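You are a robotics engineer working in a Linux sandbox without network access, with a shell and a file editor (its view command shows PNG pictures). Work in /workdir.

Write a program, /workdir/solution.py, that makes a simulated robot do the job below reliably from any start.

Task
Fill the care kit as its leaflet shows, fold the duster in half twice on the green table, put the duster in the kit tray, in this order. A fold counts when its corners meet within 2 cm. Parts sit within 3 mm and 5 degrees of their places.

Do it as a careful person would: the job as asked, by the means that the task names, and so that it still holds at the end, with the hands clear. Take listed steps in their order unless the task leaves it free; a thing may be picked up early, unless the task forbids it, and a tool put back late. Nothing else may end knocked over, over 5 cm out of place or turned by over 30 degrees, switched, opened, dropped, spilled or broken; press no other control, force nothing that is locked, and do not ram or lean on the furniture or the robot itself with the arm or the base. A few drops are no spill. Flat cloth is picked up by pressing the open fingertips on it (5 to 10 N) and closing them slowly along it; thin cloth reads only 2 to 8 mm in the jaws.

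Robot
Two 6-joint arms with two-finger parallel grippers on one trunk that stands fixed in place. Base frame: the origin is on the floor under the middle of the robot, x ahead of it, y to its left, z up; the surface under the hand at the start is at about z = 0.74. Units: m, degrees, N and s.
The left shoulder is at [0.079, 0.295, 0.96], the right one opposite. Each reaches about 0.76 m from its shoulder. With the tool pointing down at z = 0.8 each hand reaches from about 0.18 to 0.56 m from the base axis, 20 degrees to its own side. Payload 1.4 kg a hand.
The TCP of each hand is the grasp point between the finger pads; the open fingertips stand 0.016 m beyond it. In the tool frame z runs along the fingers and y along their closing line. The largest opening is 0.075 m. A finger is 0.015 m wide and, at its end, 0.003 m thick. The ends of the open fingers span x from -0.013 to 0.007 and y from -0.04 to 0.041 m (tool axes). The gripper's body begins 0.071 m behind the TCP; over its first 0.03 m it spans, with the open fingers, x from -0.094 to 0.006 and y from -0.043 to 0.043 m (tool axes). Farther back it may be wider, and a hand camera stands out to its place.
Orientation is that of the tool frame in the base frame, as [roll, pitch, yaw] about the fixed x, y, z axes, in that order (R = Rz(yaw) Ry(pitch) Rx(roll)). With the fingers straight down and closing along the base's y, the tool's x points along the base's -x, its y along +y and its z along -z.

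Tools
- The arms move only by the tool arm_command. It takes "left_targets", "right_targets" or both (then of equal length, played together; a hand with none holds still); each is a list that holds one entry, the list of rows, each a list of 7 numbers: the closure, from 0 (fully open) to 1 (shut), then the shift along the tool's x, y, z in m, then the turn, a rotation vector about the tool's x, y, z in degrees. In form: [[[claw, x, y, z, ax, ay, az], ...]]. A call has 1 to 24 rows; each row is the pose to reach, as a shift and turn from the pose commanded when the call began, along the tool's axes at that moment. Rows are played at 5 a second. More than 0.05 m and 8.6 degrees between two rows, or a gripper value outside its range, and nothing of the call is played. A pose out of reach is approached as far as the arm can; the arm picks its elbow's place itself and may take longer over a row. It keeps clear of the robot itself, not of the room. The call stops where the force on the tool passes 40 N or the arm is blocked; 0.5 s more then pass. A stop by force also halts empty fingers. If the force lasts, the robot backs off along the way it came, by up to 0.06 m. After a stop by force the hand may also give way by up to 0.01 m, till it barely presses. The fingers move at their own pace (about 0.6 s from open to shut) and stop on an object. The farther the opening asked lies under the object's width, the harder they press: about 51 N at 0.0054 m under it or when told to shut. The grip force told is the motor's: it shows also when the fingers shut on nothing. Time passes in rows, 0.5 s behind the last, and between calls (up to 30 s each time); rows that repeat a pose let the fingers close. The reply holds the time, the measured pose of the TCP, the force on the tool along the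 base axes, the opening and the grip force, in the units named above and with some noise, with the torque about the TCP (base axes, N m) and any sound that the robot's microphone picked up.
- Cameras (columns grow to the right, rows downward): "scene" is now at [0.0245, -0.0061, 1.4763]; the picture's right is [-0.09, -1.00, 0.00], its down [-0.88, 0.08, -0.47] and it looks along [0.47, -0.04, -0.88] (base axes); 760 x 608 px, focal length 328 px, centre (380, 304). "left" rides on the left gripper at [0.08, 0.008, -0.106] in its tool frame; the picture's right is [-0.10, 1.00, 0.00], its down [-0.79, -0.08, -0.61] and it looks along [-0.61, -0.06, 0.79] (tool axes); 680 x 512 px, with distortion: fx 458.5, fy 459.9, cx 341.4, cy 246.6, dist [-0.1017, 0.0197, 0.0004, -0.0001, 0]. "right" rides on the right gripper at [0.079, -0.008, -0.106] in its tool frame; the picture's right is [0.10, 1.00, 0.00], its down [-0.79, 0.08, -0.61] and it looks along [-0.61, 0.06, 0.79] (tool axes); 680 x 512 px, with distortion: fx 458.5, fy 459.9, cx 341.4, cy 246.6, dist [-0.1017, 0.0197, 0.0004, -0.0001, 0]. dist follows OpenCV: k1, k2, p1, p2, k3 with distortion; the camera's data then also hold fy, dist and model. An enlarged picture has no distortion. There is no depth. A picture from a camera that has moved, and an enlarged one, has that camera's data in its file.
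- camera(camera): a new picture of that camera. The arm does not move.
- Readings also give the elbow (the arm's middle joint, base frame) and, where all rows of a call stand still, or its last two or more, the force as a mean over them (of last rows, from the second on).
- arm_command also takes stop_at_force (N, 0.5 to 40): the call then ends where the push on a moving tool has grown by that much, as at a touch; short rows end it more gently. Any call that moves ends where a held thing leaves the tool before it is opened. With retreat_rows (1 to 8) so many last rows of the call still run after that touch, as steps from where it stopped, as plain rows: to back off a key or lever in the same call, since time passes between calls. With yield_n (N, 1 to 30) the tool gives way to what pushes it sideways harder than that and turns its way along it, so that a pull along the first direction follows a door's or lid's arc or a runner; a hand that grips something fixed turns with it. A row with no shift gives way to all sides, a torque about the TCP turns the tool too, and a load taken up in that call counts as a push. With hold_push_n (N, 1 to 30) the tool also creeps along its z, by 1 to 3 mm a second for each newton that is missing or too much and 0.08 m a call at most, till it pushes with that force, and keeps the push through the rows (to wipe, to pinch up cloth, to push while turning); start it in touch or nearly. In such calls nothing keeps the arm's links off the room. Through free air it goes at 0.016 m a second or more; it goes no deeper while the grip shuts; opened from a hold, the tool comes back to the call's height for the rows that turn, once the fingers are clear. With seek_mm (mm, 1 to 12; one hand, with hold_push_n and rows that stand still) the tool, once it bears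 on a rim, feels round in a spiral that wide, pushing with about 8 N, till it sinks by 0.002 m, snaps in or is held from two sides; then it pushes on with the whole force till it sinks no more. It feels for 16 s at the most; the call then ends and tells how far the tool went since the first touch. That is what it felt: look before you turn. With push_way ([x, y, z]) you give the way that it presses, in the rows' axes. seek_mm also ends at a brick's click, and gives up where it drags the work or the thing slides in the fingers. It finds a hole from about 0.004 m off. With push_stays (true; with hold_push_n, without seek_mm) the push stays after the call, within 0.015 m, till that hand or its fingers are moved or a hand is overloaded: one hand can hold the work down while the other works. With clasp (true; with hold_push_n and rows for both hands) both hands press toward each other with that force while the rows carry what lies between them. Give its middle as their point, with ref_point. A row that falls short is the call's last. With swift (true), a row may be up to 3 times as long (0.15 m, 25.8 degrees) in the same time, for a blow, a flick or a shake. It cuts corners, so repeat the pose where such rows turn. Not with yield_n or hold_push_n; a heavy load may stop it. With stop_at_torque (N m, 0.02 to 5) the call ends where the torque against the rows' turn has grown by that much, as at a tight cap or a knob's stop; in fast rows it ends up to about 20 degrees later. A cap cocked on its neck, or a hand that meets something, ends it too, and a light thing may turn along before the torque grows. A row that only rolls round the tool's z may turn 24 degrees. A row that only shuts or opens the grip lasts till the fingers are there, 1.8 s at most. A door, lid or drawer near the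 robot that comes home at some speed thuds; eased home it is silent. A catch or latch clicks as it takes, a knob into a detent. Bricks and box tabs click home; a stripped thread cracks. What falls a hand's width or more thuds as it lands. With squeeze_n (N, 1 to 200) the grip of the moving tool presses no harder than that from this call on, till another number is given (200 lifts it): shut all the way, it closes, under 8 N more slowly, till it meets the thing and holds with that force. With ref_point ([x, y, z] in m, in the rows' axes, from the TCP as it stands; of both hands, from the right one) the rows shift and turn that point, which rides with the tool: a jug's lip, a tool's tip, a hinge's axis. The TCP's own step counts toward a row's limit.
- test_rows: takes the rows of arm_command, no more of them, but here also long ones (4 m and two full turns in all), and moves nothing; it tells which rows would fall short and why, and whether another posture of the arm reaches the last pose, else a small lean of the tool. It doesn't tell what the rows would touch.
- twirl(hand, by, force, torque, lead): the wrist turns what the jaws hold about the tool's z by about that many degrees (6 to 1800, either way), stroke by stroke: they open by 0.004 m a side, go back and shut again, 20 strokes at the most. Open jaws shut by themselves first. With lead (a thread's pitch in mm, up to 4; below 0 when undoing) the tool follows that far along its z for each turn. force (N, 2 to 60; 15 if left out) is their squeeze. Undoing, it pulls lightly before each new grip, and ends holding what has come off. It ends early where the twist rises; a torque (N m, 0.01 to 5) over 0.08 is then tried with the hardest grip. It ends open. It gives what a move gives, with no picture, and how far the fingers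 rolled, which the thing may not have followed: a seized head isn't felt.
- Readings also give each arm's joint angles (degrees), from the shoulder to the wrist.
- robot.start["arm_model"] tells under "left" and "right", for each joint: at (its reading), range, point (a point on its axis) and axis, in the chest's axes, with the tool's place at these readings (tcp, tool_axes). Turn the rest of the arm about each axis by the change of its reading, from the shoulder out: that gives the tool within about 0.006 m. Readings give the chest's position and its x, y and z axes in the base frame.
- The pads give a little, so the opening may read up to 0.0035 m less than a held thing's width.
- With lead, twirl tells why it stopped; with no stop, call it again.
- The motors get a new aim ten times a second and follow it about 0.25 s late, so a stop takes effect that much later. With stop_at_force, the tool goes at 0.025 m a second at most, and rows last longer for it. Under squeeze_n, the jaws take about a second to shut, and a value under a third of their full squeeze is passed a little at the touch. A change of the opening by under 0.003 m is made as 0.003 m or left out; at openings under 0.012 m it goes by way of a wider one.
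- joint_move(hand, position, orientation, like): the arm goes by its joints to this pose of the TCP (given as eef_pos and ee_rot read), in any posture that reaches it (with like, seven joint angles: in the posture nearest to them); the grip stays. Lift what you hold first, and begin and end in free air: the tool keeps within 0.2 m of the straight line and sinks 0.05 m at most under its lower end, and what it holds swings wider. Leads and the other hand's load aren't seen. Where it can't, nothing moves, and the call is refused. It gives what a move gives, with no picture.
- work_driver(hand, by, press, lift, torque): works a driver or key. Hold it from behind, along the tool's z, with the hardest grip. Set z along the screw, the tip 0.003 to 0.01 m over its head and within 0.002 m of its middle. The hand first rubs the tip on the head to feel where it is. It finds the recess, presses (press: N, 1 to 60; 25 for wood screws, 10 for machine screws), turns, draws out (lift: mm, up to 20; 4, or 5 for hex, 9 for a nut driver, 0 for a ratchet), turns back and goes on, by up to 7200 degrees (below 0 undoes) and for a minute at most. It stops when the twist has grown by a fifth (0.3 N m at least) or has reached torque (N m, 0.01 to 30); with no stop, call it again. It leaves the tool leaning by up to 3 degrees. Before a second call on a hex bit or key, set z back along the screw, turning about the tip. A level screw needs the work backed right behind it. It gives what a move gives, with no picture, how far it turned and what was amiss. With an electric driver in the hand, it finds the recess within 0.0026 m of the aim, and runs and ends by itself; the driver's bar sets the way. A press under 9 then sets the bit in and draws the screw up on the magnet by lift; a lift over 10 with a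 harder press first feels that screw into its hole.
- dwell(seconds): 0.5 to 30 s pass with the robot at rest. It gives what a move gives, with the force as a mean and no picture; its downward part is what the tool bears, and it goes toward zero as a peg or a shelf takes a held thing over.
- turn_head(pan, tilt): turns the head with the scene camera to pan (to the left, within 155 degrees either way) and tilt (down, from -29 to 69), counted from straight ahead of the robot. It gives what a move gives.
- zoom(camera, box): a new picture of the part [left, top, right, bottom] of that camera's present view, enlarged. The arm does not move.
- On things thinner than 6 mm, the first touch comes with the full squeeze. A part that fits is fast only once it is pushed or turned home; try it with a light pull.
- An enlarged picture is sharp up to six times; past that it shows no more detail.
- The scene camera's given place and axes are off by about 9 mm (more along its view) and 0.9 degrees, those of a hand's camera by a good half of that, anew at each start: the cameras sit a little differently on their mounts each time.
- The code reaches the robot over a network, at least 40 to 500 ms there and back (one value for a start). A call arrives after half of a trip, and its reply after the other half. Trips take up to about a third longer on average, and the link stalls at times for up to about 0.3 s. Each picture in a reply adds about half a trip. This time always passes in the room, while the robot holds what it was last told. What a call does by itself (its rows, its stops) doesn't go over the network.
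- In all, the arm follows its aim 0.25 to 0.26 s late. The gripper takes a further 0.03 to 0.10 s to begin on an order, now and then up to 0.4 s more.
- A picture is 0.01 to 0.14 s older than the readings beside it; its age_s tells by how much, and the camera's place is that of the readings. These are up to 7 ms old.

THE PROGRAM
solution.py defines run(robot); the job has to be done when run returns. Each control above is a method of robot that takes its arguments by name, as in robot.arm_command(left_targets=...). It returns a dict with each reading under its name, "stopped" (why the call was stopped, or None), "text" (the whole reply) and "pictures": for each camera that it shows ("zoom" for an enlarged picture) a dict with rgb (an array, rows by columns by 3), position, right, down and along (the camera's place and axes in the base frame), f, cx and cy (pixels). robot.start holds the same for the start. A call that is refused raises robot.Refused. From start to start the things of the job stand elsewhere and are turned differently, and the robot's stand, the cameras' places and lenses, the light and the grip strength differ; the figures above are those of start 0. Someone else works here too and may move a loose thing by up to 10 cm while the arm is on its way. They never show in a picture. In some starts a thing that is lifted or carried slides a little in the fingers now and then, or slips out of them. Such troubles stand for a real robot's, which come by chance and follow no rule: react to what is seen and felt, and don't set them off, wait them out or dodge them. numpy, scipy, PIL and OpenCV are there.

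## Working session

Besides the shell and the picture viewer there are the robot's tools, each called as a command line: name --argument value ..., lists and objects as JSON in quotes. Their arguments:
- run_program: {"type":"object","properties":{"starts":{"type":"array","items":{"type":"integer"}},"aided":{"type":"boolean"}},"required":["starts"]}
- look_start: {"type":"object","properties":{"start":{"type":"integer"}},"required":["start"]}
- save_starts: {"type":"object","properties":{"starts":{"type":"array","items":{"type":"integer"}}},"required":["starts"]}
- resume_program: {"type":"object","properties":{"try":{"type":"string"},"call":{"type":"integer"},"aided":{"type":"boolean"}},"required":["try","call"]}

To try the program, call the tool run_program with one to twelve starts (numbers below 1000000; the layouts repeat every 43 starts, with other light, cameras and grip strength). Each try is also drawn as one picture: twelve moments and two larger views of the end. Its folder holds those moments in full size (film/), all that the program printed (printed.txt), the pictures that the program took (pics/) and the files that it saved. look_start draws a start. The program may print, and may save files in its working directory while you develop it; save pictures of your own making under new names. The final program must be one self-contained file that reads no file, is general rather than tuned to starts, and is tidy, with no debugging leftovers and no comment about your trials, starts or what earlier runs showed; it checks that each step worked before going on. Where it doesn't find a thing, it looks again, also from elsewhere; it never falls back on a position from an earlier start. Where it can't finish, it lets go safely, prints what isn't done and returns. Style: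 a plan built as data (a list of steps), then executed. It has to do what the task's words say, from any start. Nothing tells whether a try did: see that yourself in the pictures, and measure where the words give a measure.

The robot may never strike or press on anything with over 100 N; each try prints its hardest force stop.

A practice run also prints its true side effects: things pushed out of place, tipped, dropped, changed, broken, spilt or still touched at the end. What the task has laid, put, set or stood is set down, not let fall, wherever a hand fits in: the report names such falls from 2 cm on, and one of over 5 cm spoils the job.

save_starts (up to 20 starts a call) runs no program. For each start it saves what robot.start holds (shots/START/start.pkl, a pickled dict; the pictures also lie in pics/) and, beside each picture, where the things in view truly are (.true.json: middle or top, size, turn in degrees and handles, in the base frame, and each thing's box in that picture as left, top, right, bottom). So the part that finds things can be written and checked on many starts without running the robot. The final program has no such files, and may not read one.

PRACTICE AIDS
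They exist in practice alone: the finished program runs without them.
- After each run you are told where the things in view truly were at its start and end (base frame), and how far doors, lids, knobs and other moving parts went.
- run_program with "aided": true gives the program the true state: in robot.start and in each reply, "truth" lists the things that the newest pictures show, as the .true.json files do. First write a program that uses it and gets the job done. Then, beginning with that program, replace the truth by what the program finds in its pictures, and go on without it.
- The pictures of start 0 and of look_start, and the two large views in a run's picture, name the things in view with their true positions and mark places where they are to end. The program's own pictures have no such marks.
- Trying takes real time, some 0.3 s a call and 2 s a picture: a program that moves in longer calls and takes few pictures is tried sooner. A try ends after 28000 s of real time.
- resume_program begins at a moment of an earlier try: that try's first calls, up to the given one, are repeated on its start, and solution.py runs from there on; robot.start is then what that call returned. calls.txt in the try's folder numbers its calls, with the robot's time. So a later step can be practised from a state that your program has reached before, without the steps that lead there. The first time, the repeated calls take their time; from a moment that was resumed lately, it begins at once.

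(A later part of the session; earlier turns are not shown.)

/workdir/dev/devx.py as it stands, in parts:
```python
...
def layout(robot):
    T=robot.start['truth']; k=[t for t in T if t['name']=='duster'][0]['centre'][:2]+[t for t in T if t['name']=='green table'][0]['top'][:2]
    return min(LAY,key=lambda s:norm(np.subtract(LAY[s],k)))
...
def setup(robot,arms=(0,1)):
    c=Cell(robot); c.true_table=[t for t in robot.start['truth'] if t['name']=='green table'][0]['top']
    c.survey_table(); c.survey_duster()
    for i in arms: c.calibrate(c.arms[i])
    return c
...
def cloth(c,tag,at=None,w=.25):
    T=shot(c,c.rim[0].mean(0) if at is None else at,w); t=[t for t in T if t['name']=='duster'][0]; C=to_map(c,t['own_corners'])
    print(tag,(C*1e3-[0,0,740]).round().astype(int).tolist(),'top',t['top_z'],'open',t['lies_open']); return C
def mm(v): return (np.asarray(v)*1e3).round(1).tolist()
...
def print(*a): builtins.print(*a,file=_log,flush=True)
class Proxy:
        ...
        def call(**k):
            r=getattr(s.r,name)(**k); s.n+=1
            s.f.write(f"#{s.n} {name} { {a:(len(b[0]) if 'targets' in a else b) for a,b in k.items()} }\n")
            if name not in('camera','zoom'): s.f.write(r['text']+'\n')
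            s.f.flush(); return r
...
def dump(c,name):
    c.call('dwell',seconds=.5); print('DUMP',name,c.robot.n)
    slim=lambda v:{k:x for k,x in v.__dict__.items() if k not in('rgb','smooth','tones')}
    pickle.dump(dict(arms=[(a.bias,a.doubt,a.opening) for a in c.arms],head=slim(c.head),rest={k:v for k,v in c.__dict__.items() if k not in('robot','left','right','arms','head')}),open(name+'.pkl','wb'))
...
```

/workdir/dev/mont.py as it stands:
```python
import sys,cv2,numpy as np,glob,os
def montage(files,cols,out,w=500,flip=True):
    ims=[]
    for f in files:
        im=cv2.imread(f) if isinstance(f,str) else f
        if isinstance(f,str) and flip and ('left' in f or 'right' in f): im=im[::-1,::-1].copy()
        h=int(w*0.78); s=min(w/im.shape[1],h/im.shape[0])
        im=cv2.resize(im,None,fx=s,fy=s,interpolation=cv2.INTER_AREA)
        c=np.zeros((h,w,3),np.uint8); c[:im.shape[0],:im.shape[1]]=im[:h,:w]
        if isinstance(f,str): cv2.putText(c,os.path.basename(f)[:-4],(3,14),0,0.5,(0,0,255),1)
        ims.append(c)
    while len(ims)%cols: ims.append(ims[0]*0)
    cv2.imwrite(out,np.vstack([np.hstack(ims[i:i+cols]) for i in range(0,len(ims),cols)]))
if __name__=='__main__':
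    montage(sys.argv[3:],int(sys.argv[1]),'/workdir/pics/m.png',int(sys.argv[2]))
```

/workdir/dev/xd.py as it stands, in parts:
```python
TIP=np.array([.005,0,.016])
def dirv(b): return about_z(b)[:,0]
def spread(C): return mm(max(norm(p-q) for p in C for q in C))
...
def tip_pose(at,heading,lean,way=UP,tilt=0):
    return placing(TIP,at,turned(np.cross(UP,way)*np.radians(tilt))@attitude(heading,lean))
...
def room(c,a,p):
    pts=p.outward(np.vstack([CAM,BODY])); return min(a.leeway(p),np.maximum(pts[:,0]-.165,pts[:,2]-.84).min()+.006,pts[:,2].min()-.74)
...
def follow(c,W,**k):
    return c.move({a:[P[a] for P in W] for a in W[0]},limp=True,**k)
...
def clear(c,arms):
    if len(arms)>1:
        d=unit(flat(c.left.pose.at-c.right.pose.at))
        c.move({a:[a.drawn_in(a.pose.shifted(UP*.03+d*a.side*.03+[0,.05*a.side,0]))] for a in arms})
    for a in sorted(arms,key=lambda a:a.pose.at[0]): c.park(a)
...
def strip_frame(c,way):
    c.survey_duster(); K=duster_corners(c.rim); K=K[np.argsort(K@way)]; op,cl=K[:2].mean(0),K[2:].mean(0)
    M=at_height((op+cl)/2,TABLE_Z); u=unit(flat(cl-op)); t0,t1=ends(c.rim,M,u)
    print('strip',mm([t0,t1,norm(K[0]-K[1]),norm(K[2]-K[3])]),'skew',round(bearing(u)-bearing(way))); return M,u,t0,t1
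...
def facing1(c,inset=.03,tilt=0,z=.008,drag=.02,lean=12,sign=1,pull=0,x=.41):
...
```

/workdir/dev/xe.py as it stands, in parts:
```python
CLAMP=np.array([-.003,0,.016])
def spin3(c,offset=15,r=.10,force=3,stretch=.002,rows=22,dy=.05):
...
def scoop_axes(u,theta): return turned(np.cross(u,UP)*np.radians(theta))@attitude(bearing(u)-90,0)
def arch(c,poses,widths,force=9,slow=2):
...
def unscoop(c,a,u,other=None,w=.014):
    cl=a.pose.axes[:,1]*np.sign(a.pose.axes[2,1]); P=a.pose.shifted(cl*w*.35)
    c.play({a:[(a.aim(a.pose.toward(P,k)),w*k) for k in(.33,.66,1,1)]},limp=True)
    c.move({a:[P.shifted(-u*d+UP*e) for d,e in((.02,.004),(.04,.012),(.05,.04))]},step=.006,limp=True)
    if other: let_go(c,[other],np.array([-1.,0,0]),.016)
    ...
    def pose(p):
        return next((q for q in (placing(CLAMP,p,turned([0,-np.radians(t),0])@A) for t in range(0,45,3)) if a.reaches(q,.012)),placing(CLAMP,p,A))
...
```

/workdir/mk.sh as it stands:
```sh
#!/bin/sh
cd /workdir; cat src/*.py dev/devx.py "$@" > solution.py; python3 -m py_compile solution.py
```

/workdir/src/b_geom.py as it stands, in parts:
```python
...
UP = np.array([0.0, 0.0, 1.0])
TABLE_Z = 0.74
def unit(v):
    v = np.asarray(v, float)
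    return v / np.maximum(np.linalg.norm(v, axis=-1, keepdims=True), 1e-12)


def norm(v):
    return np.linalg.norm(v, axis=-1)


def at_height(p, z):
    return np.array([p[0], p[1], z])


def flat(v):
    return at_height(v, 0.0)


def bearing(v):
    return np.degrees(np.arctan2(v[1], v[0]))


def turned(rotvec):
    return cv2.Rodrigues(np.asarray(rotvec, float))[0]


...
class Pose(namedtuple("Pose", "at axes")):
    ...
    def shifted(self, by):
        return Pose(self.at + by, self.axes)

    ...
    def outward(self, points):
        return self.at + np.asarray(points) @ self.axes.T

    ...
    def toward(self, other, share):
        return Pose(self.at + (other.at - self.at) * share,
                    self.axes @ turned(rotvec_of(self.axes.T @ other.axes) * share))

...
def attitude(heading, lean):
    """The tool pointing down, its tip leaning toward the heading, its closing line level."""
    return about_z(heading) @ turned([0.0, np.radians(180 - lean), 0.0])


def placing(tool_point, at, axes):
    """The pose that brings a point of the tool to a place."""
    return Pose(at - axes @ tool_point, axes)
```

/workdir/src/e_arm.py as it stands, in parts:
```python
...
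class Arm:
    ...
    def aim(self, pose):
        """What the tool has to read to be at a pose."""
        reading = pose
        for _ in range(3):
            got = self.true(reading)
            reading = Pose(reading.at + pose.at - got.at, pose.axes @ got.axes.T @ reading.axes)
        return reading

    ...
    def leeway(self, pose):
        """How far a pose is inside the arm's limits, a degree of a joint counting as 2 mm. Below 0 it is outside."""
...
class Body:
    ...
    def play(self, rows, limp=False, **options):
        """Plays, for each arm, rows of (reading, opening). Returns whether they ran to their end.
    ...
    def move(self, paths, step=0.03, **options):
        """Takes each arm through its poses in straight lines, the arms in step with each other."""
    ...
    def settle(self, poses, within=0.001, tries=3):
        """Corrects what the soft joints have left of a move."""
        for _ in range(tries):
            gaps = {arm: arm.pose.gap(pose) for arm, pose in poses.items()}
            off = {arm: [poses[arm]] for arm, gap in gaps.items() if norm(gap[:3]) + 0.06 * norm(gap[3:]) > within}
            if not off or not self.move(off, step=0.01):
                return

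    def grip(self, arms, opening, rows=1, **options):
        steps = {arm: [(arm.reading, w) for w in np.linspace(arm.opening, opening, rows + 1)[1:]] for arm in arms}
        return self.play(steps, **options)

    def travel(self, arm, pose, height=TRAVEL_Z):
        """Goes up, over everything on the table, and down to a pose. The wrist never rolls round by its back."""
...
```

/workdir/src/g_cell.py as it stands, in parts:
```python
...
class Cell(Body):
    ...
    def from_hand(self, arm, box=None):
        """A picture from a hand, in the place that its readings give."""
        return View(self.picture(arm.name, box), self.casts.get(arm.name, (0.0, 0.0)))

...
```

resume_program --try "027_start8" --call 97 --aided true

```text
start 8: the program ran to its end; ended at 271 s after 46 calls; force stops 0; side effects: none; picture: runs/028_start8/film.png
truly, at the start (base frame, m): polish tin middle [0.301, 0.248, 0.755], turned 179.0 degrees; oil bottle middle [0.621, 0.328, 0.779], turned 78.0 degrees; buffing brush middle [0.386, 0.275, 0.759], turned 40.0 degrees; filler stick middle [0.478, 0.333, 0.765], turned -32.0 degrees; filler stick middle [0.456, 0.285, 0.765], turned -167.0 degrees; duster middle [0.434, 0.024, 0.74], its own corners [[0.269, 0.193, 0.741], [0.268, -0.131, 0.741], [0.591, -0.137, 0.741], [0.592, 0.186, 0.741]], 100% lying open; green table top [0.535, -0.02, 0.74], turned -90.0 degrees; kit tray top [0.389, -0.286, 0.745], turned -90.0 degrees; kit tray middle [0.43, -0.286, 0.753], turned -90.0 degrees
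truly, at the end (base frame, m): polish tin middle [0.301, 0.248, 0.755], turned 179.0 degrees; oil bottle middle [0.621, 0.328, 0.779], turned 78.0 degrees; buffing brush middle [0.386, 0.275, 0.759], turned 40.0 degrees; filler stick middle [0.478, 0.333, 0.765], turned -32.0 degrees; filler stick middle [0.456, 0.285, 0.765], turned -167.0 degrees; duster middle [0.385, 0.052, 0.749], its own corners [[0.514, 0.127, 0.741], [0.384, 0.096, 0.741], [0.42, -0.069, 0.741], [0.451, -0.056, 0.741]], 33% lying open; green table top [0.535, -0.02, 0.74], turned -90.0 degrees; kit tray top [0.389, -0.286, 0.745], turned -90.0 degrees
```

resume_program --try "027_start8" --call 97 --aided true

```text
start 8: the program ran to its end; ended at 286 s after 56 calls; force stops 0; side effects: none; picture: runs/029_start8/film.png
truly, at the start (base frame, m): polish tin middle [0.301, 0.248, 0.755], turned 179.0 degrees; oil bottle middle [0.621, 0.328, 0.779], turned 78.0 degrees; buffing brush middle [0.386, 0.275, 0.759], turned 40.0 degrees; filler stick middle [0.478, 0.333, 0.765], turned -32.0 degrees; filler stick middle [0.456, 0.285, 0.765], turned -167.0 degrees; duster middle [0.434, 0.024, 0.74], its own corners [[0.269, 0.193, 0.741], [0.268, -0.131, 0.741], [0.591, -0.137, 0.741], [0.592, 0.186, 0.741]], 100% lying open; green table top [0.535, -0.02, 0.74], turned -90.0 degrees; kit tray top [0.389, -0.286, 0.745], turned -90.0 degrees; kit tray middle [0.43, -0.286, 0.753], turned -90.0 degrees
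truly, at the end (base frame, m): polish tin middle [0.301, 0.248, 0.755], turned 179.0 degrees; oil bottle middle [0.621, 0.328, 0.779], turned 78.0 degrees; buffing brush middle [0.386, 0.275, 0.759], turned 40.0 degrees; filler stick middle [0.478, 0.333, 0.765], turned -32.0 degrees; filler stick middle [0.456, 0.285, 0.765], turned -167.0 degrees; duster middle [0.379, 0.068, 0.746], its own corners [[0.498, 0.134, 0.741], [0.416, 0.103, 0.741], [0.429, -0.028, 0.741], [0.457, -0.023, 0.742]], 33% lying open; green table top [0.535, -0.02, 0.74], turned -90.0 degrees; kit tray top [0.389, -0.286, 0.745], turned -90.0 degrees
```

```bash
cd /workdir; ls -t runs | head -3; for d in $(ls -td runs/* | head -2); do cat $d/log.txt | cut -c1-180; done
```

```text
029_start8
028_start8
027_start26
JOB {'state': '027_start8/spun.pkl', 'f': 'fold4', 'left': 'scoop'}
turned [[580, -45, 1], [260, -66, 1], [256, -66, 2], [573, -47, 2]] top 0.757 open 0.52
strip [-85.2, 71.3, 324.1, 316.5] skew 6
 pressed [[-0.6, 0.2, 0.4], [-1.0, 4.4, 1.4]] ridge [[-0.1, -0.1, -0.4], [-0.5, 6.1, 0.6]] [0.057, 0.0564]
arched [[571, -47, 1], [268, -62, 1], [264, -63, 2], [564, -48, 2]] top 0.757 open 0.49
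 gath [[9.2, 8.4], [9.1, 8.3]]
 in [1.4, -0.4, 0.3] None
 scooped 0.0018 [1.7, -0.1, -0.6]
 in [1.2, 0.4, 0.1] None
 scooped 0.0015 [1.2, 0.2, -0.3]
scooped [[574, -46, 1], [264, -62, 1], [260, -62, 2], [564, -48, 2]] top 0.769 open 0.48
 half 55.4
 plan [(0, [55, 55]), (10, [66, 106]), (14, [28, 48]), (16, [107, 107]), (20, [11, 11]), (20, [-5, -5])]
f2 up [[489, 94, 1], [391, 82, 1], [437, -36, 40], [483, -19, 49]] top 0.937 open 0.21
f2 half [[569, 115, 1], [476, 88, 2], [454, -40, 1], [504, -37, 1]] top 0.846 open 0.27
f2 laid [[495, 125, 1], [413, 94, 1], [425, -37, 1], [453, -32, 2]] top 0.776 open 0.33
 laid SPREAD 176.1 [[48.5, 87.2], [-33.7, 56.7], [-21.4, -74.4], [6.6, -69.5]]
fold2 [[495, 125, 1], [413, 94, 1], [425, -37, 1], [453, -32, 2]] top 0.775 open 0.33
SPREAD 176.1 [[48.5, 87.2], [-33.7, 56.7], [-21.4, -74.4], [6.6, -69.5]]
DUMP after 56
real 191
JOB {'state': '027_start8/spun.pkl', 'f': 'fold4'}
turned [[580, -45, 1], [260, -66, 1], [256, -66, 2], [573, -47, 2]] top 0.757 open 0.52
strip [-85.7, 71.2, 324.1, 317.1] skew 6
 pressed [[-0.9, -2.3, -0.1], [-1.3, 2.1, 1.0]] ridge [[0.7, 7.1, -0.2], [1.4, -4.0, 0.9]] [0.0561, 0.0018]
arched [[572, -42, 1], [271, -57, 1], [270, -55, 1], [564, -42, 2]] top 0.763 open 0.44
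 gath [[7.6, 11.9], [8.4, 15.1]]
 in [0.5, 0.5, 0.7] None
 scooped 0.0015 [1.1, 0.4, -0.7]
scooped [[585, -39, 1], [263, -57, 1], [272, -61, 2], [567, -45, 1]] top 0.766 open 0.43
 half 39.5
 plan [(0, [55, 76]), (10, [64, 91]), (14, [27, 55]), (16, [107, 121]), (20, [11, 48]), (20, [-5, 30])]
f2 up [[520, 52, 1], [377, 40, 1], [425, -73, 48], [475, -62, 47]] top 0.927 open 0.16
f2 half [[562, 38, 1], [444, 97, 0], [451, -70, 1], [540, -44, 1]] top 0.835 open 0.27
f2 laid [[509, 117, 1], [380, 87, 1], [416, -78, 1], [447, -64, 1]] top 0.776 open 0.33
 laid SPREAD 215.6 [[71.0, 101.1], [-58.1, 71.8], [-22.0, -93.4], [9.1, -79.5]]
fold2 [[511, 118, 1], [381, 87, 1], [416, -78, 1], [447, -65, 1]] top 0.776 open 0.33
SPREAD 217.4 [[72.3, 102.1], [-57.9, 71.8], [-22.7, -93.4], [8.3, -80.5]]
DUMP after 46
real 149
```

```bash
cd /workdir && ls runs/029_start8/pics/*.png | xargs -n1 basename | tail -16 | tr '\n' ' '; python3 dev/mont.py 3 620 $(ls runs/029_start8/pics/*.png | tail -10 | head -6)
```

```text
122_zoom.png 123_scene.png 124_zoom.png 140_zoom.png 149_left.png 161_right.png 164_zoom.png 167_zoom.png 168_right.png 172_zoom.png 174_zoom.png 183_zoom.png 
```

View /workdir/pics/m.png

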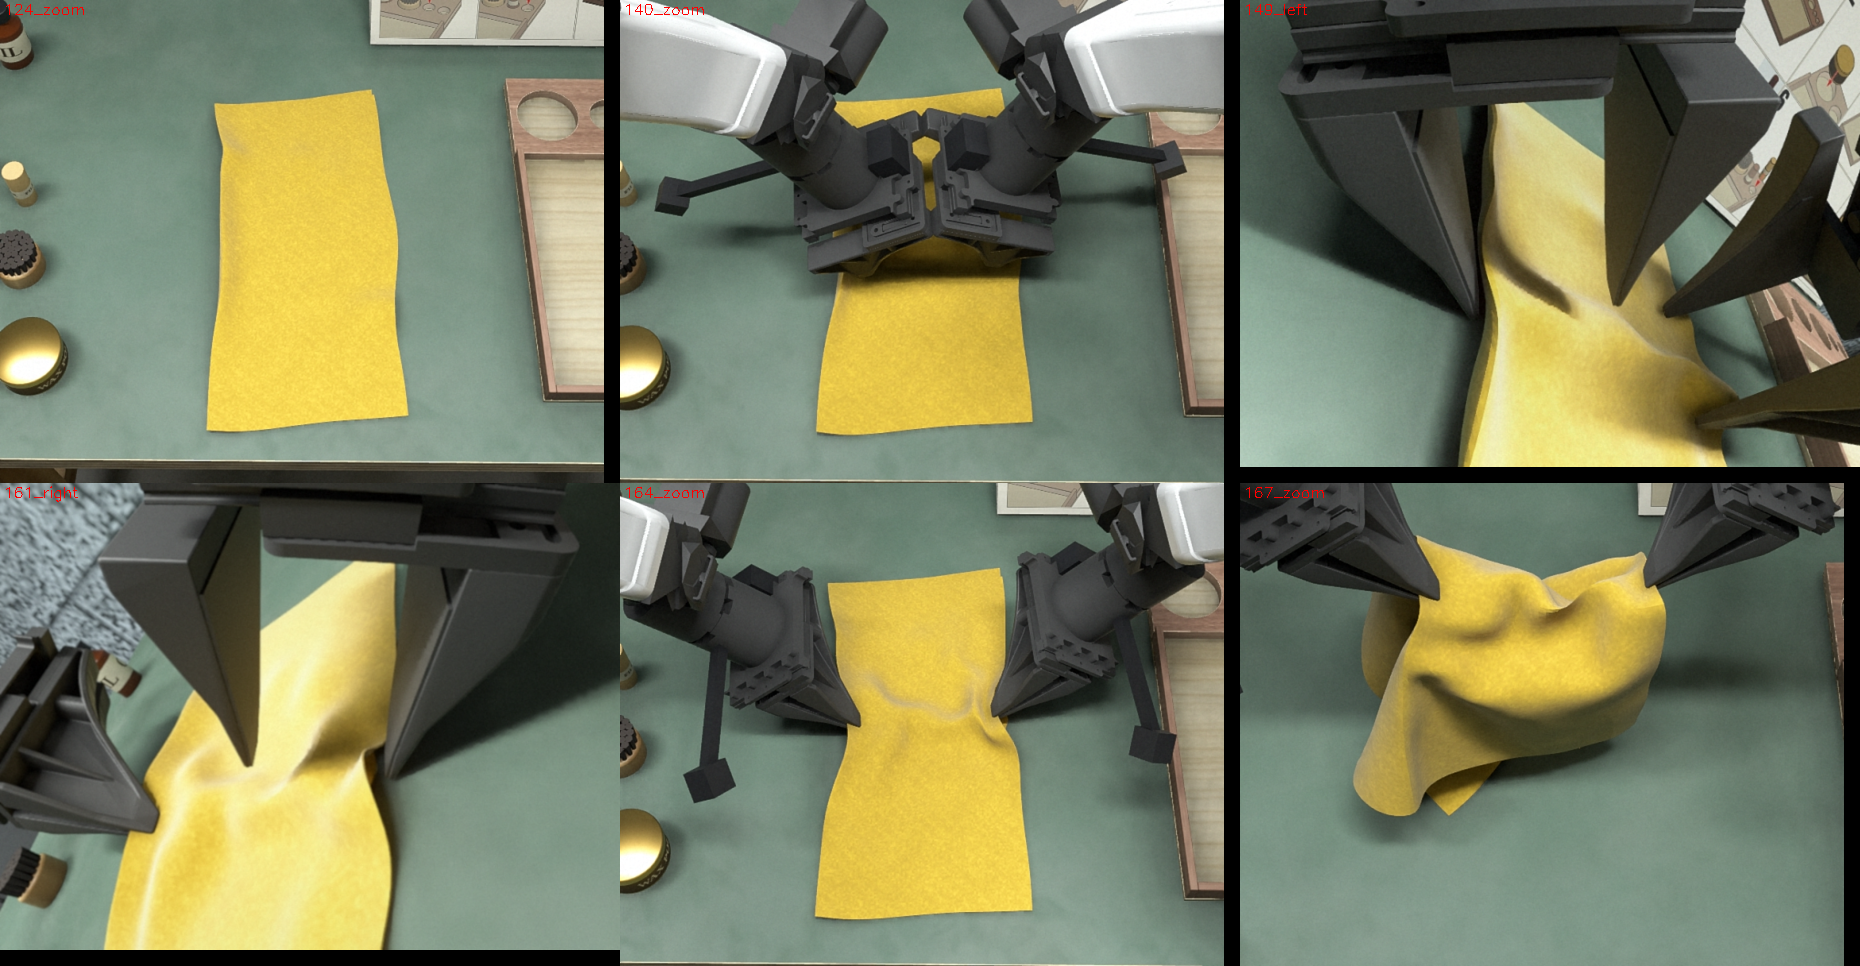

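```bash
cd /workdir
cat > dev/xf.py <<'EOF'
def scoop(c,a,E,u,theta=52,w=.03,reach=.02,floor=TABLE_Z,gap=.0,peek=True,rise=.004):
    c.grip([a],w); th=np.radians(theta)
    P=placing(CLAMP,at_height(E+u*(reach+w/2*np.cos(th)),floor+gap+(w/2+.0035)*np.sin(th)),scoop_axes(u*-a.side,theta*-a.side)); out=P.shifted(-u*(reach+.012))
    if norm(a.pose.at-P.at)>.12: c.travel(a,out.shifted(UP*.035),height=.84)
    c.move({a:[out.shifted(UP*.035),out.shifted(UP*.003)]},step=.02); c.settle({a:out},tries=2)
    c.move({a:[P,P]},step=.006); print(' in',mm(a.pose.at-P.at),c.stopped); peek and c.from_hand(a,(130,60,550,376))
    Q=P.shifted(UP*rise); c.play({a:[(a.aim(P.toward(Q,min(1,2*k))),w*(1-k)) for k in np.linspace(0,1,8)[1:]]+[(a.aim(Q),0)]*2},limp=True); print(' scooped',a.width,mm(a.pose.at-Q.at)); return a.pose
def rise_off(c,a,u): c.move({a:[a.pose.shifted(UP*.012),a.pose.shifted(UP*.05-u*.02)]},step=.008,limp=True)
def fold4(c,theta=52,stroke=.024,tilt=20,force=12,reach=.02,z=.008,drag=.06,L=.165,lean=16,w0=.075,ia=.022,ic=.028,left='scoop',pull=.01,off=0.,top_z=.175,w=.03,dzr=.01,rl=.012):
    C=cloth(c,'turned'); M,u,t0,t1=strip_frame(c,np.array([0,1.,0])); n=np.cross(UP,u); R,Lf=c.right,c.left; h=bearing(u); M=M-n*off
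    got=arch(c,{R:tip_pose(M+u*(t0+ia),h,lean)},{R:(w0,w0-stroke)},force); rise_off(c,R,u)
    D=cloth(c,'arched'); print(' gath',mm([[abs((D[i]-C[i])@n) for i in(0,1)],[abs((D[i]-C[i])@n) for i in(3,2)]]))
    P=scoop(c,R,got[R]-u*ia,u,theta,w,reach)
    if left=='pinch': arch(c,{Lf:tip_pose(M+u*(t1-ic),h+180,lean)},{Lf:(.037,0)},force)
    else: PL=scoop(c,Lf,M+u*t1,-u,theta,.04,rl)
    D=cloth(c,'scooped',M,.18)
    tips={R:P.outward(CLAMP),Lf:Lf.pose.outward(TIP) if left=='pinch' else PL.outward(CLAMP)}; half=norm(flat(tips[R]-tips[Lf]))/2; M=at_height((tips[R]+tips[Lf])/2,TABLE_Z); print(' half',mm(half))
    way=np.array([-1.,0,0]); end=np.array([max(.30,c.table[0]-.308+.04),M[1],TABLE_Z+z]); top=end-way*(L+drag)+UP*(top_z-z)
    track=[(M+UP*.03,h,0),((M+UP*top_z)*.7+top*.3,h,tilt*.5),(top,90,tilt*.7),((top+end-way*.02)/2-UP*drag*.2,90,tilt*.8),(end-way*.02+UP*.006,90,tilt),(end,90,tilt)]
    W=[];I=[]
    for i,(m,hh,t) in enumerate(track):
        d=dirv(hh)*(half+pull*(1 if i else .5)); up=UP*(dzr if i<4 else .003); th=theta if i<4 else 42
        for t in np.arange(t,50,3):
            T=turned(np.cross(UP,dirv(hh+90))*np.radians(t))
            Q={R:placing(CLAMP,m-d+up,T@scoop_axes(unit(d),th)),Lf:placing(TIP,m+d,T@attitude(hh+180,lean)) if left=='pinch' else placing(CLAMP,m+d+up,T@scoop_axes(unit(d),-th))}
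            if min(a.leeway(p) for a,p in Q.items())>.012: break
        W.append(Q); I.append((round(t),[round(room(c,a,p)*1e3) for a,p in Q.items()]))
    print(' plan',I)
    follow(c,W[:2],step=.02); c.call('dwell',seconds=.5); cloth(c,'f2 up',M+UP*.08,.18); follow(c,W[2:3],step=.02); follow(c,W[3:4],step=.012); cloth(c,'f2 half',M,.18)
    follow(c,W[4:],step=.012); C=cloth(c,'f2 laid',end-way*.08,.16); print(' laid SPREAD',spread(C),mm((C-C.mean(0))[:,:2]))
    unscoop(c,R,u,Lf if left=='pinch' else None); left=='pinch' or unscoop(c,Lf,-u)
    clear(c,c.arms); C=cloth(c,'fold2',end-way*.08,.14); print('SPREAD',spread(C),mm((C-C.mean(0))[:,:2])); return C
def stage1(robot):
    s=layout(robot); c=setup(robot); facing1(c,tilt=30,sign=-1,inset=.025,lean=16,pull=.004,drag=.04,x=.175); spin3(c); return c,[0,8,30,26,20,28].index(s)
EOF
cat > dev/x17.py <<'EOF'
def experiment(robot):
    c,i=stage1(robot)
    J=[dict(),dict(stroke=.018,pull=.016),dict(stroke=.03,theta=55,reach=.025),dict(left='pinch',stroke=.03),dict(drag=.10,top_z=.15,stroke=.027,reach=.025),dict(left='pinch',pull=.016,reach=.028)][i]; print('VAR',J)
    fold4(c,**J); dump(c,'fold2')
EOF
./mk.sh dev/xd.py dev/xe.py dev/xf.py dev/x17.py
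cat > v.sh <<'EOF'
#!/bin/sh
# v.sh run from-pattern drop-pattern
for d in /workdir/runs/$1_start*; do echo "== ${d##*start}"; sed -n "/$2/,\$p" $d/log.txt | grep -v "^real\|^DUMP${3:+\\|$3}" | cut -c1-200; grep -h "out of reach\|stopped in" $d/replies.txt | grep -v "left the tool" | cut -c1-130 | head -3; done; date
EOF
chmod +x v.sh
```

```text
(no output)
```

run_program --starts '[0,8,30,26,20,28]' --aided true

```text
start 0: the program ran to its end; ended at 257 s after 136 calls; force stops 0; side effects: none; picture: runs/030_start0/film.png
truly, at the start (base frame, m): polish tin middle [0.356, 0.335, 0.755], turned 120.0 degrees; oil bottle middle [0.445, 0.283, 0.779], turned 68.0 degrees; buffing brush middle [0.637, 0.288, 0.759], turned 42.0 degrees; filler stick middle [0.701, 0.227, 0.765], turned -64.0 degrees; filler stick middle [0.264, 0.264, 0.765], turned -78.0 degrees; duster middle [0.423, 0.032, 0.74], its own corners [[0.253, 0.196, 0.741], [0.262, -0.128, 0.741], [0.585, -0.125, 0.741], [0.576, 0.198, 0.741]], 100% lying open; green table top [0.535, -0.02, 0.74], turned -90.0 degrees; kit tray top [0.389, -0.286, 0.745], turned -90.0 degrees; kit tray middle [0.43, -0.286, 0.753], turned -90.0 degrees
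truly, at the end (base frame, m): polish tin middle [0.305, 0.335, 0.755], turned 122.0 degrees; oil bottle middle [0.445, 0.283, 0.779], turned 68.0 degrees; buffing brush middle [0.637, 0.288, 0.759], turned 42.0 degrees; filler stick middle [0.701, 0.227, 0.765], turned -64.0 degrees; filler stick middle [0.264, 0.264, 0.765], turned -78.0 degrees; duster middle [0.36, 0.034, 0.745], its own corners [[0.467, -0.036, 0.741], [0.431, -0.029, 0.741], [0.408, -0.041, 0.741], [0.443, -0.047, 0.741]], 30% lying open; green table top [0.535, -0.02, 0.74], turned -90.0 degrees; kit tray top [0.389, -0.286, 0.745], turned -90.0 degrees

start 8: the program ran to its end; ended at 269 s after 136 calls; force stops 0; side effects: none; picture: runs/030_start8/film.png
truly, at the start (base frame, m): polish tin middle [0.301, 0.248, 0.755], turned 179.0 degrees; oil bottle middle [0.621, 0.328, 0.779], turned 78.0 degrees; buffing brush middle [0.386, 0.275, 0.759], turned 40.0 degrees; filler stick middle [0.478, 0.333, 0.765], turned -32.0 degrees; filler stick middle [0.456, 0.285, 0.765], turned -167.0 degrees; duster middle [0.434, 0.024, 0.74], its own corners [[0.269, 0.193, 0.741], [0.268, -0.131, 0.741], [0.591, -0.137, 0.741], [0.592, 0.186, 0.741]], 100% lying open; green table top [0.535, -0.02, 0.74], turned -90.0 degrees; kit tray top [0.389, -0.286, 0.745], turned -90.0 degrees; kit tray middle [0.43, -0.286, 0.753], turned -90.0 degrees
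truly, at the end (base frame, m): polish tin middle [0.301, 0.248, 0.755], turned 179.0 degrees; oil bottle middle [0.621, 0.328, 0.779], turned 78.0 degrees; buffing brush middle [0.386, 0.275, 0.759], turned 40.0 degrees; filler stick middle [0.456, 0.285, 0.765], turned -167.0 degrees; duster middle [0.357, 0.035, 0.745], its own corners [[0.456, -0.048, 0.741], [0.423, -0.031, 0.741], [0.396, -0.045, 0.741], [0.443, -0.047, 0.742]], 30% lying open; green table top [0.535, -0.02, 0.74], turned -90.0 degrees; kit tray top [0.389, -0.286, 0.745], turned -90.0 degrees

start 30: the program ran to its end; ended at 280 s after 136 calls; force stops 1, the hardest at 40 N; side effects: none; picture: runs/030_start30/film.png
truly, at the start (base frame, m): polish tin middle [0.379, 0.441, 0.755], turned -51.0 degrees; oil bottle middle [0.397, 0.304, 0.779], turned 178.0 degrees; buffing brush middle [0.605, 0.307, 0.759], turned 144.0 degrees; filler stick middle [0.347, 0.27, 0.765], turned -53.0 degrees; filler stick middle [0.492, 0.451, 0.765], turned -105.0 degrees; duster middle [0.452, 0.068, 0.74], its own corners [[0.27, 0.22, 0.741], [0.301, -0.102, 0.741], [0.623, -0.078, 0.741], [0.592, 0.244, 0.741]], 100% lying open; green table top [0.535, 0.03, 0.74], turned -90.0 degrees; kit tray top [0.389, -0.236, 0.745], turned -90.0 degrees; kit tray middle [0.43, -0.236, 0.753], turned -90.0 degrees
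truly, at the end (base frame, m): polish tin middle [0.379, 0.441, 0.755], turned -51.0 degrees; oil bottle middle [0.397, 0.304, 0.779], turned 178.0 degrees; buffing brush middle [0.605, 0.307, 0.759], turned 144.0 degrees; filler stick middle [0.347, 0.27, 0.765], turned -53.0 degrees; filler stick middle [0.492, 0.451, 0.765], turned -105.0 degrees; duster middle [0.369, 0.131, 0.748], its own corners [[0.509, 0.155, 0.756], [0.411, 0.17, 0.741], [0.383, 0.014, 0.741], [0.445, 0.024, 0.741]], 39% lying open; green table top [0.535, 0.03, 0.74], turned -90.0 degrees; kit tray top [0.389, -0.236, 0.745], turned -90.0 degrees

start 26: the program ran to its end; ended at 307 s after 138 calls; force stops 0; side effects: none; picture: runs/030_start26/film.png
truly, at the start (base frame, m): polish tin middle [0.307, 0.231, 0.755], turned -177.0 degrees; oil bottle middle [0.482, 0.204, 0.779], turned -85.0 degrees; buffing brush middle [0.605, 0.262, 0.759], turned 98.0 degrees; filler stick middle [0.368, 0.268, 0.765], turned -46.0 degrees; filler stick middle [0.535, 0.211, 0.765], turned -162.0 degrees; duster middle [0.427, -0.013, 0.74], its own corners [[0.267, 0.161, 0.741], [0.256, -0.162, 0.741], [0.579, -0.18, 0.741], [0.59, 0.143, 0.741]], 100% lying open; green table top [0.535, -0.07, 0.74], turned -90.0 degrees; kit tray top [0.389, -0.336, 0.745], turned -90.0 degrees; kit tray middle [0.43, -0.336, 0.753], turned -90.0 degrees
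truly, at the end (base frame, m): polish tin middle [0.307, 0.231, 0.755], turned -177.0 degrees; oil bottle middle [0.482, 0.204, 0.779], turned -85.0 degrees; buffing brush middle [0.605, 0.262, 0.759], turned 98.0 degrees; filler stick middle [0.368, 0.268, 0.765], turned -46.0 degrees; filler stick middle [0.535, 0.211, 0.765], turned -162.0 degrees; duster middle [0.339, 0.027, 0.75], its own corners [[0.426, -0.041, 0.741], [0.412, -0.046, 0.741], [0.379, -0.065, 0.741], [0.42, -0.041, 0.743]], 26% lying open; green table top [0.535, -0.07, 0.74], turned -90.0 degrees; kit tray top [0.389, -0.336, 0.745], turned -90.0 degrees

start 20: the program ran to its end; ended at 300 s after 134 calls; force stops 0; side effects: none; picture: runs/030_start20/film.png
truly, at the start (base frame, m): polish tin middle [0.699, 0.158, 0.755], turned 107.0 degrees; oil bottle middle [0.356, 0.321, 0.779], turned -22.0 degrees; buffing brush middle [0.277, 0.382, 0.759], turned -9.0 degrees; filler stick middle [0.501, 0.25, 0.765], turned -168.0 degrees; filler stick middle [0.353, 0.246, 0.765], turned -26.0 degrees; duster middle [0.42, 0.011, 0.74], its own corners [[0.242, 0.168, 0.741], [0.265, -0.155, 0.741], [0.587, -0.139, 0.741], [0.565, 0.183, 0.741]], 100% lying open; green table top [0.535, -0.02, 0.74], turned -90.0 degrees; kit tray top [0.389, -0.286, 0.745], turned -90.0 degrees; kit tray middle [0.43, -0.286, 0.753], turned -90.0 degrees
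truly, at the end (base frame, m): polish tin middle [0.699, 0.158, 0.755], turned 107.0 degrees; oil bottle middle [0.356, 0.321, 0.779], turned -22.0 degrees; buffing brush middle [0.277, 0.382, 0.759], turned -9.0 degrees; filler stick middle [0.501, 0.25, 0.765], turned -168.0 degrees; filler stick middle [0.353, 0.246, 0.765], turned -26.0 degrees; duster middle [0.363, 0.026, 0.744], its own corners [[0.458, -0.059, 0.741], [0.43, -0.038, 0.741], [0.407, -0.056, 0.741], [0.445, -0.056, 0.742]], 30% lying open; green table top [0.535, -0.02, 0.74], turned -90.0 degrees; kit tray top [0.389, -0.286, 0.745], turned -90.0 degrees

start 28: the program ran to its end; ended at 258 s after 139 calls; force stops 0; side effects: none; picture: runs/030_start28/film.png
truly, at the start (base frame, m): polish tin middle [0.632, 0.287, 0.755], turned 166.0 degrees; oil bottle middle [0.336, 0.251, 0.779], turned -75.0 degrees; buffing brush middle [0.282, 0.401, 0.759], turned -177.0 degrees; filler stick middle [0.551, 0.331, 0.765], turned 133.0 degrees; filler stick middle [0.334, 0.373, 0.765], turned -18.0 degrees; duster middle [0.435, 0.049, 0.74], its own corners [[0.238, 0.181, 0.741], [0.303, -0.136, 0.741], [0.621, -0.077, 0.741], [0.556, 0.239, 0.741]], 100% lying open; green table top [0.535, -0.02, 0.74], turned -90.0 degrees; kit tray top [0.389, -0.286, 0.745], turned -90.0 degrees; kit tray middle [0.43, -0.286, 0.753], turned -90.0 degrees
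truly, at the end (base frame, m): polish tin middle [0.632, 0.287, 0.755], turned 166.0 degrees; oil bottle middle [0.336, 0.251, 0.779], turned -75.0 degrees; buffing brush middle [0.282, 0.401, 0.759], turned -177.0 degrees; filler stick middle [0.551, 0.331, 0.765], turned 133.0 degrees; filler stick middle [0.334, 0.373, 0.765], turned -18.0 degrees; duster middle [0.333, 0.073, 0.747], its own corners [[0.411, -0.015, 0.741], [0.351, -0.009, 0.741], [0.324, -0.045, 0.741], [0.397, -0.001, 0.743]], 31% lying open; green table top [0.535, -0.02, 0.74], turned -90.0 degrees; kit tray top [0.389, -0.286, 0.745], turned -90.0 degrees
```

```bash
cd /workdir && ./v.sh 030 VAR '^turned\|^strip\|^arched\|^scooped\|^fold2\|f2 laid\| plan\| pressed\| laid'
```

```text
== 0
VAR {}
 gath [[14.0, 13.3], [13.8, 14.2]]
 in [0.2, 0.0, 0.6] None
 scooped 0.0022 [0.8, -0.6, -1.5]
 in [-0.5, 4.3, 0.4] None
 scooped 0.002 [0.7, -3.1, -3.1]
 half 49.8
f2 up [[476, -10, 21], [423, -35, 37], [428, -43, 49], [484, -25, 61]] top 0.933 open 0.15
f2 half [[523, -11, 1], [435, -23, 1], [431, -45, 1], [496, -32, 1]] top 0.84 open 0.21
SPREAD 59.2 [[29.7, 2.8], [-6.4, 9.1], [-29.2, -3.2], [5.9, -8.7]]
right hand out of reach, approached as far as the arm can: row 13 (row 13: the arm would meet the robot's body; short by 0.009 m a
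== 20
VAR {'drag': 0.1, 'top_z': 0.15, 'stroke': 0.027, 'reach': 0.025}
 gath [[16.3, 12.2], [16.2, 12.2]]
 in [0.5, 2.2, 1.2] None
 scooped 0.0019 [1.1, -0.7, -2.0]
 in [-1.0, -1.3, 0.5] None
 scooped 0.0017 [-0.3, 0.2, -2.3]
 half 48.2
f2 up [[505, -45, 20], [467, -39, 11], [464, -58, 28], [504, -45, 37]] top 0.914 open 0.15
f2 half [[567, -56, 1], [541, -27, 1], [499, -58, 1], [551, -55, 2]] top 0.824 open 0.25
SPREAD 51.1 [[23.0, -6.8], [-4.9, 14.3], [-28.0, -3.6], [10.0, -3.8]]
left hand out of reach, approached as far as the arm can: row 1 (row 1: the arm would meet the robot's body; short by 0.005 m and 
left hand out of reach, approached as far as the arm can: row 1 (row 1: the arm would meet the robot's body; short by 0.03 m and 0
== 26
VAR {'left': 'pinch', 'stroke': 0.03}
 gath [[19.2, 13.2], [19.1, 12.1]]
 in [-1.0, 0.4, 0.5] None
 scooped 0.002 [0.2, -0.6, -1.3]
 half 46.8
f2 up [[484, -83, 43], [426, -99, 47], [422, -104, 64], [522, -84, 85]] top 0.942 open 0.14
f2 half [[502, -83, 1], [460, -90, 1], [433, -97, 1], [492, -81, 2]] top 0.848 open 0.17
SPREAD 52.8 [[16.7, 7.4], [2.7, 2.3], [-30.1, -17.1], [10.7, 7.4]]
== 28
VAR {'left': 'pinch', 'pull': 0.016, 'reach': 0.028}
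 gath [[12.8, 13.2], [11.8, 13.1]]
 in [-1.1, 0.6, 1.7] None
 scooped 0.002 [0.5, -0.8, -2.7]
 half 44.0
f2 up [[468, -60, 31], [434, -90, 74], [434, -94, 75], [478, -58, 73]] top 0.942 open 0.14
f2 half [[481, -49, 1], [434, -38, 1], [434, -71, 1], [511, -54, 5]] top 0.851 open 0.19
SPREAD 92.0 [[40.3, 2.4], [-19.7, 8.5], [-46.8, -27.4], [26.3, 16.5]]
right hand out of reach, approached as far as the arm can: row 3 (row 3: the arm would meet the robot's body; short by 0.004 m and
== 30
VAR {'stroke': 0.03, 'theta': 55, 'reach': 0.025}
 gath [[17.1, 17.1], [16.9, 17.1]]
 in [-1.9, 1.8, 0.4] None
 scooped 0.0019 [0.2, -0.6, -1.9]
 in [1.5, 5.2, 2.7] stopped in row 6 (left hand): the force on the tool passed its limit at 40 N (the readings are from after the stop); the commanded pose is now the measured one
 scooped 0.0017 [-1.9, 1.1, -1.1]
 half 50.4
f2 up [[507, 130, 1], [388, 135, 1], [432, -9, 63], [501, 24, 55]] top 0.939 open 0.22
f2 half [[514, 142, 1], [460, 165, 1], [466, -4, 1], [526, 11, 1]] top 0.843 open 0.3
SPREAD 189.7 [[71.6, 64.7], [-26.5, 79.1], [-53.5, -77.1], [8.4, -66.7]]
stopped in row 6 (left hand): the force on the tool passed its limit at 40 N (the readings are from after the stop); the commanded
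== 8
VAR {'stroke': 0.018, 'pull': 0.016}
 gath [[8.8, 8.4], [8.6, 9.3]]
 in [-2.0, -0.8, 1.1] None
 scooped 0.0018 [1.8, 0.2, -0.8]
 in [0.1, 0.9, 0.1] None
 scooped 0.0018 [-0.2, 0.2, -1.4]
 half 51.6
f2 up [[484, -48, 44], [444, -53, 40], [432, -58, 53], [481, -46, 66]] top 0.937 open 0.15
f2 half [[495, -55, 1], [460, -48, 1], [423, -61, 1], [477, -54, 2]] top 0.847 open 0.18
SPREAD 60.1 [[26.5, -5.4], [-6.4, 11.8], [-33.5, -2.1], [13.5, -4.3]]
left hand out of reach, approached as far as the arm can: row 9 (row 9: the arm would meet the robot's body; short by 0.007 m and 
left hand out of reach, approached as far as the arm can: row 1 (row 1: the arm would meet the robot's body; short by 0.029 m and 
left hand out of reach, approached as far as the arm can: row 1 (row 1: the arm would meet the robot's body; short by 0.034 m and 
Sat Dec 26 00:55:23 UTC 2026
```

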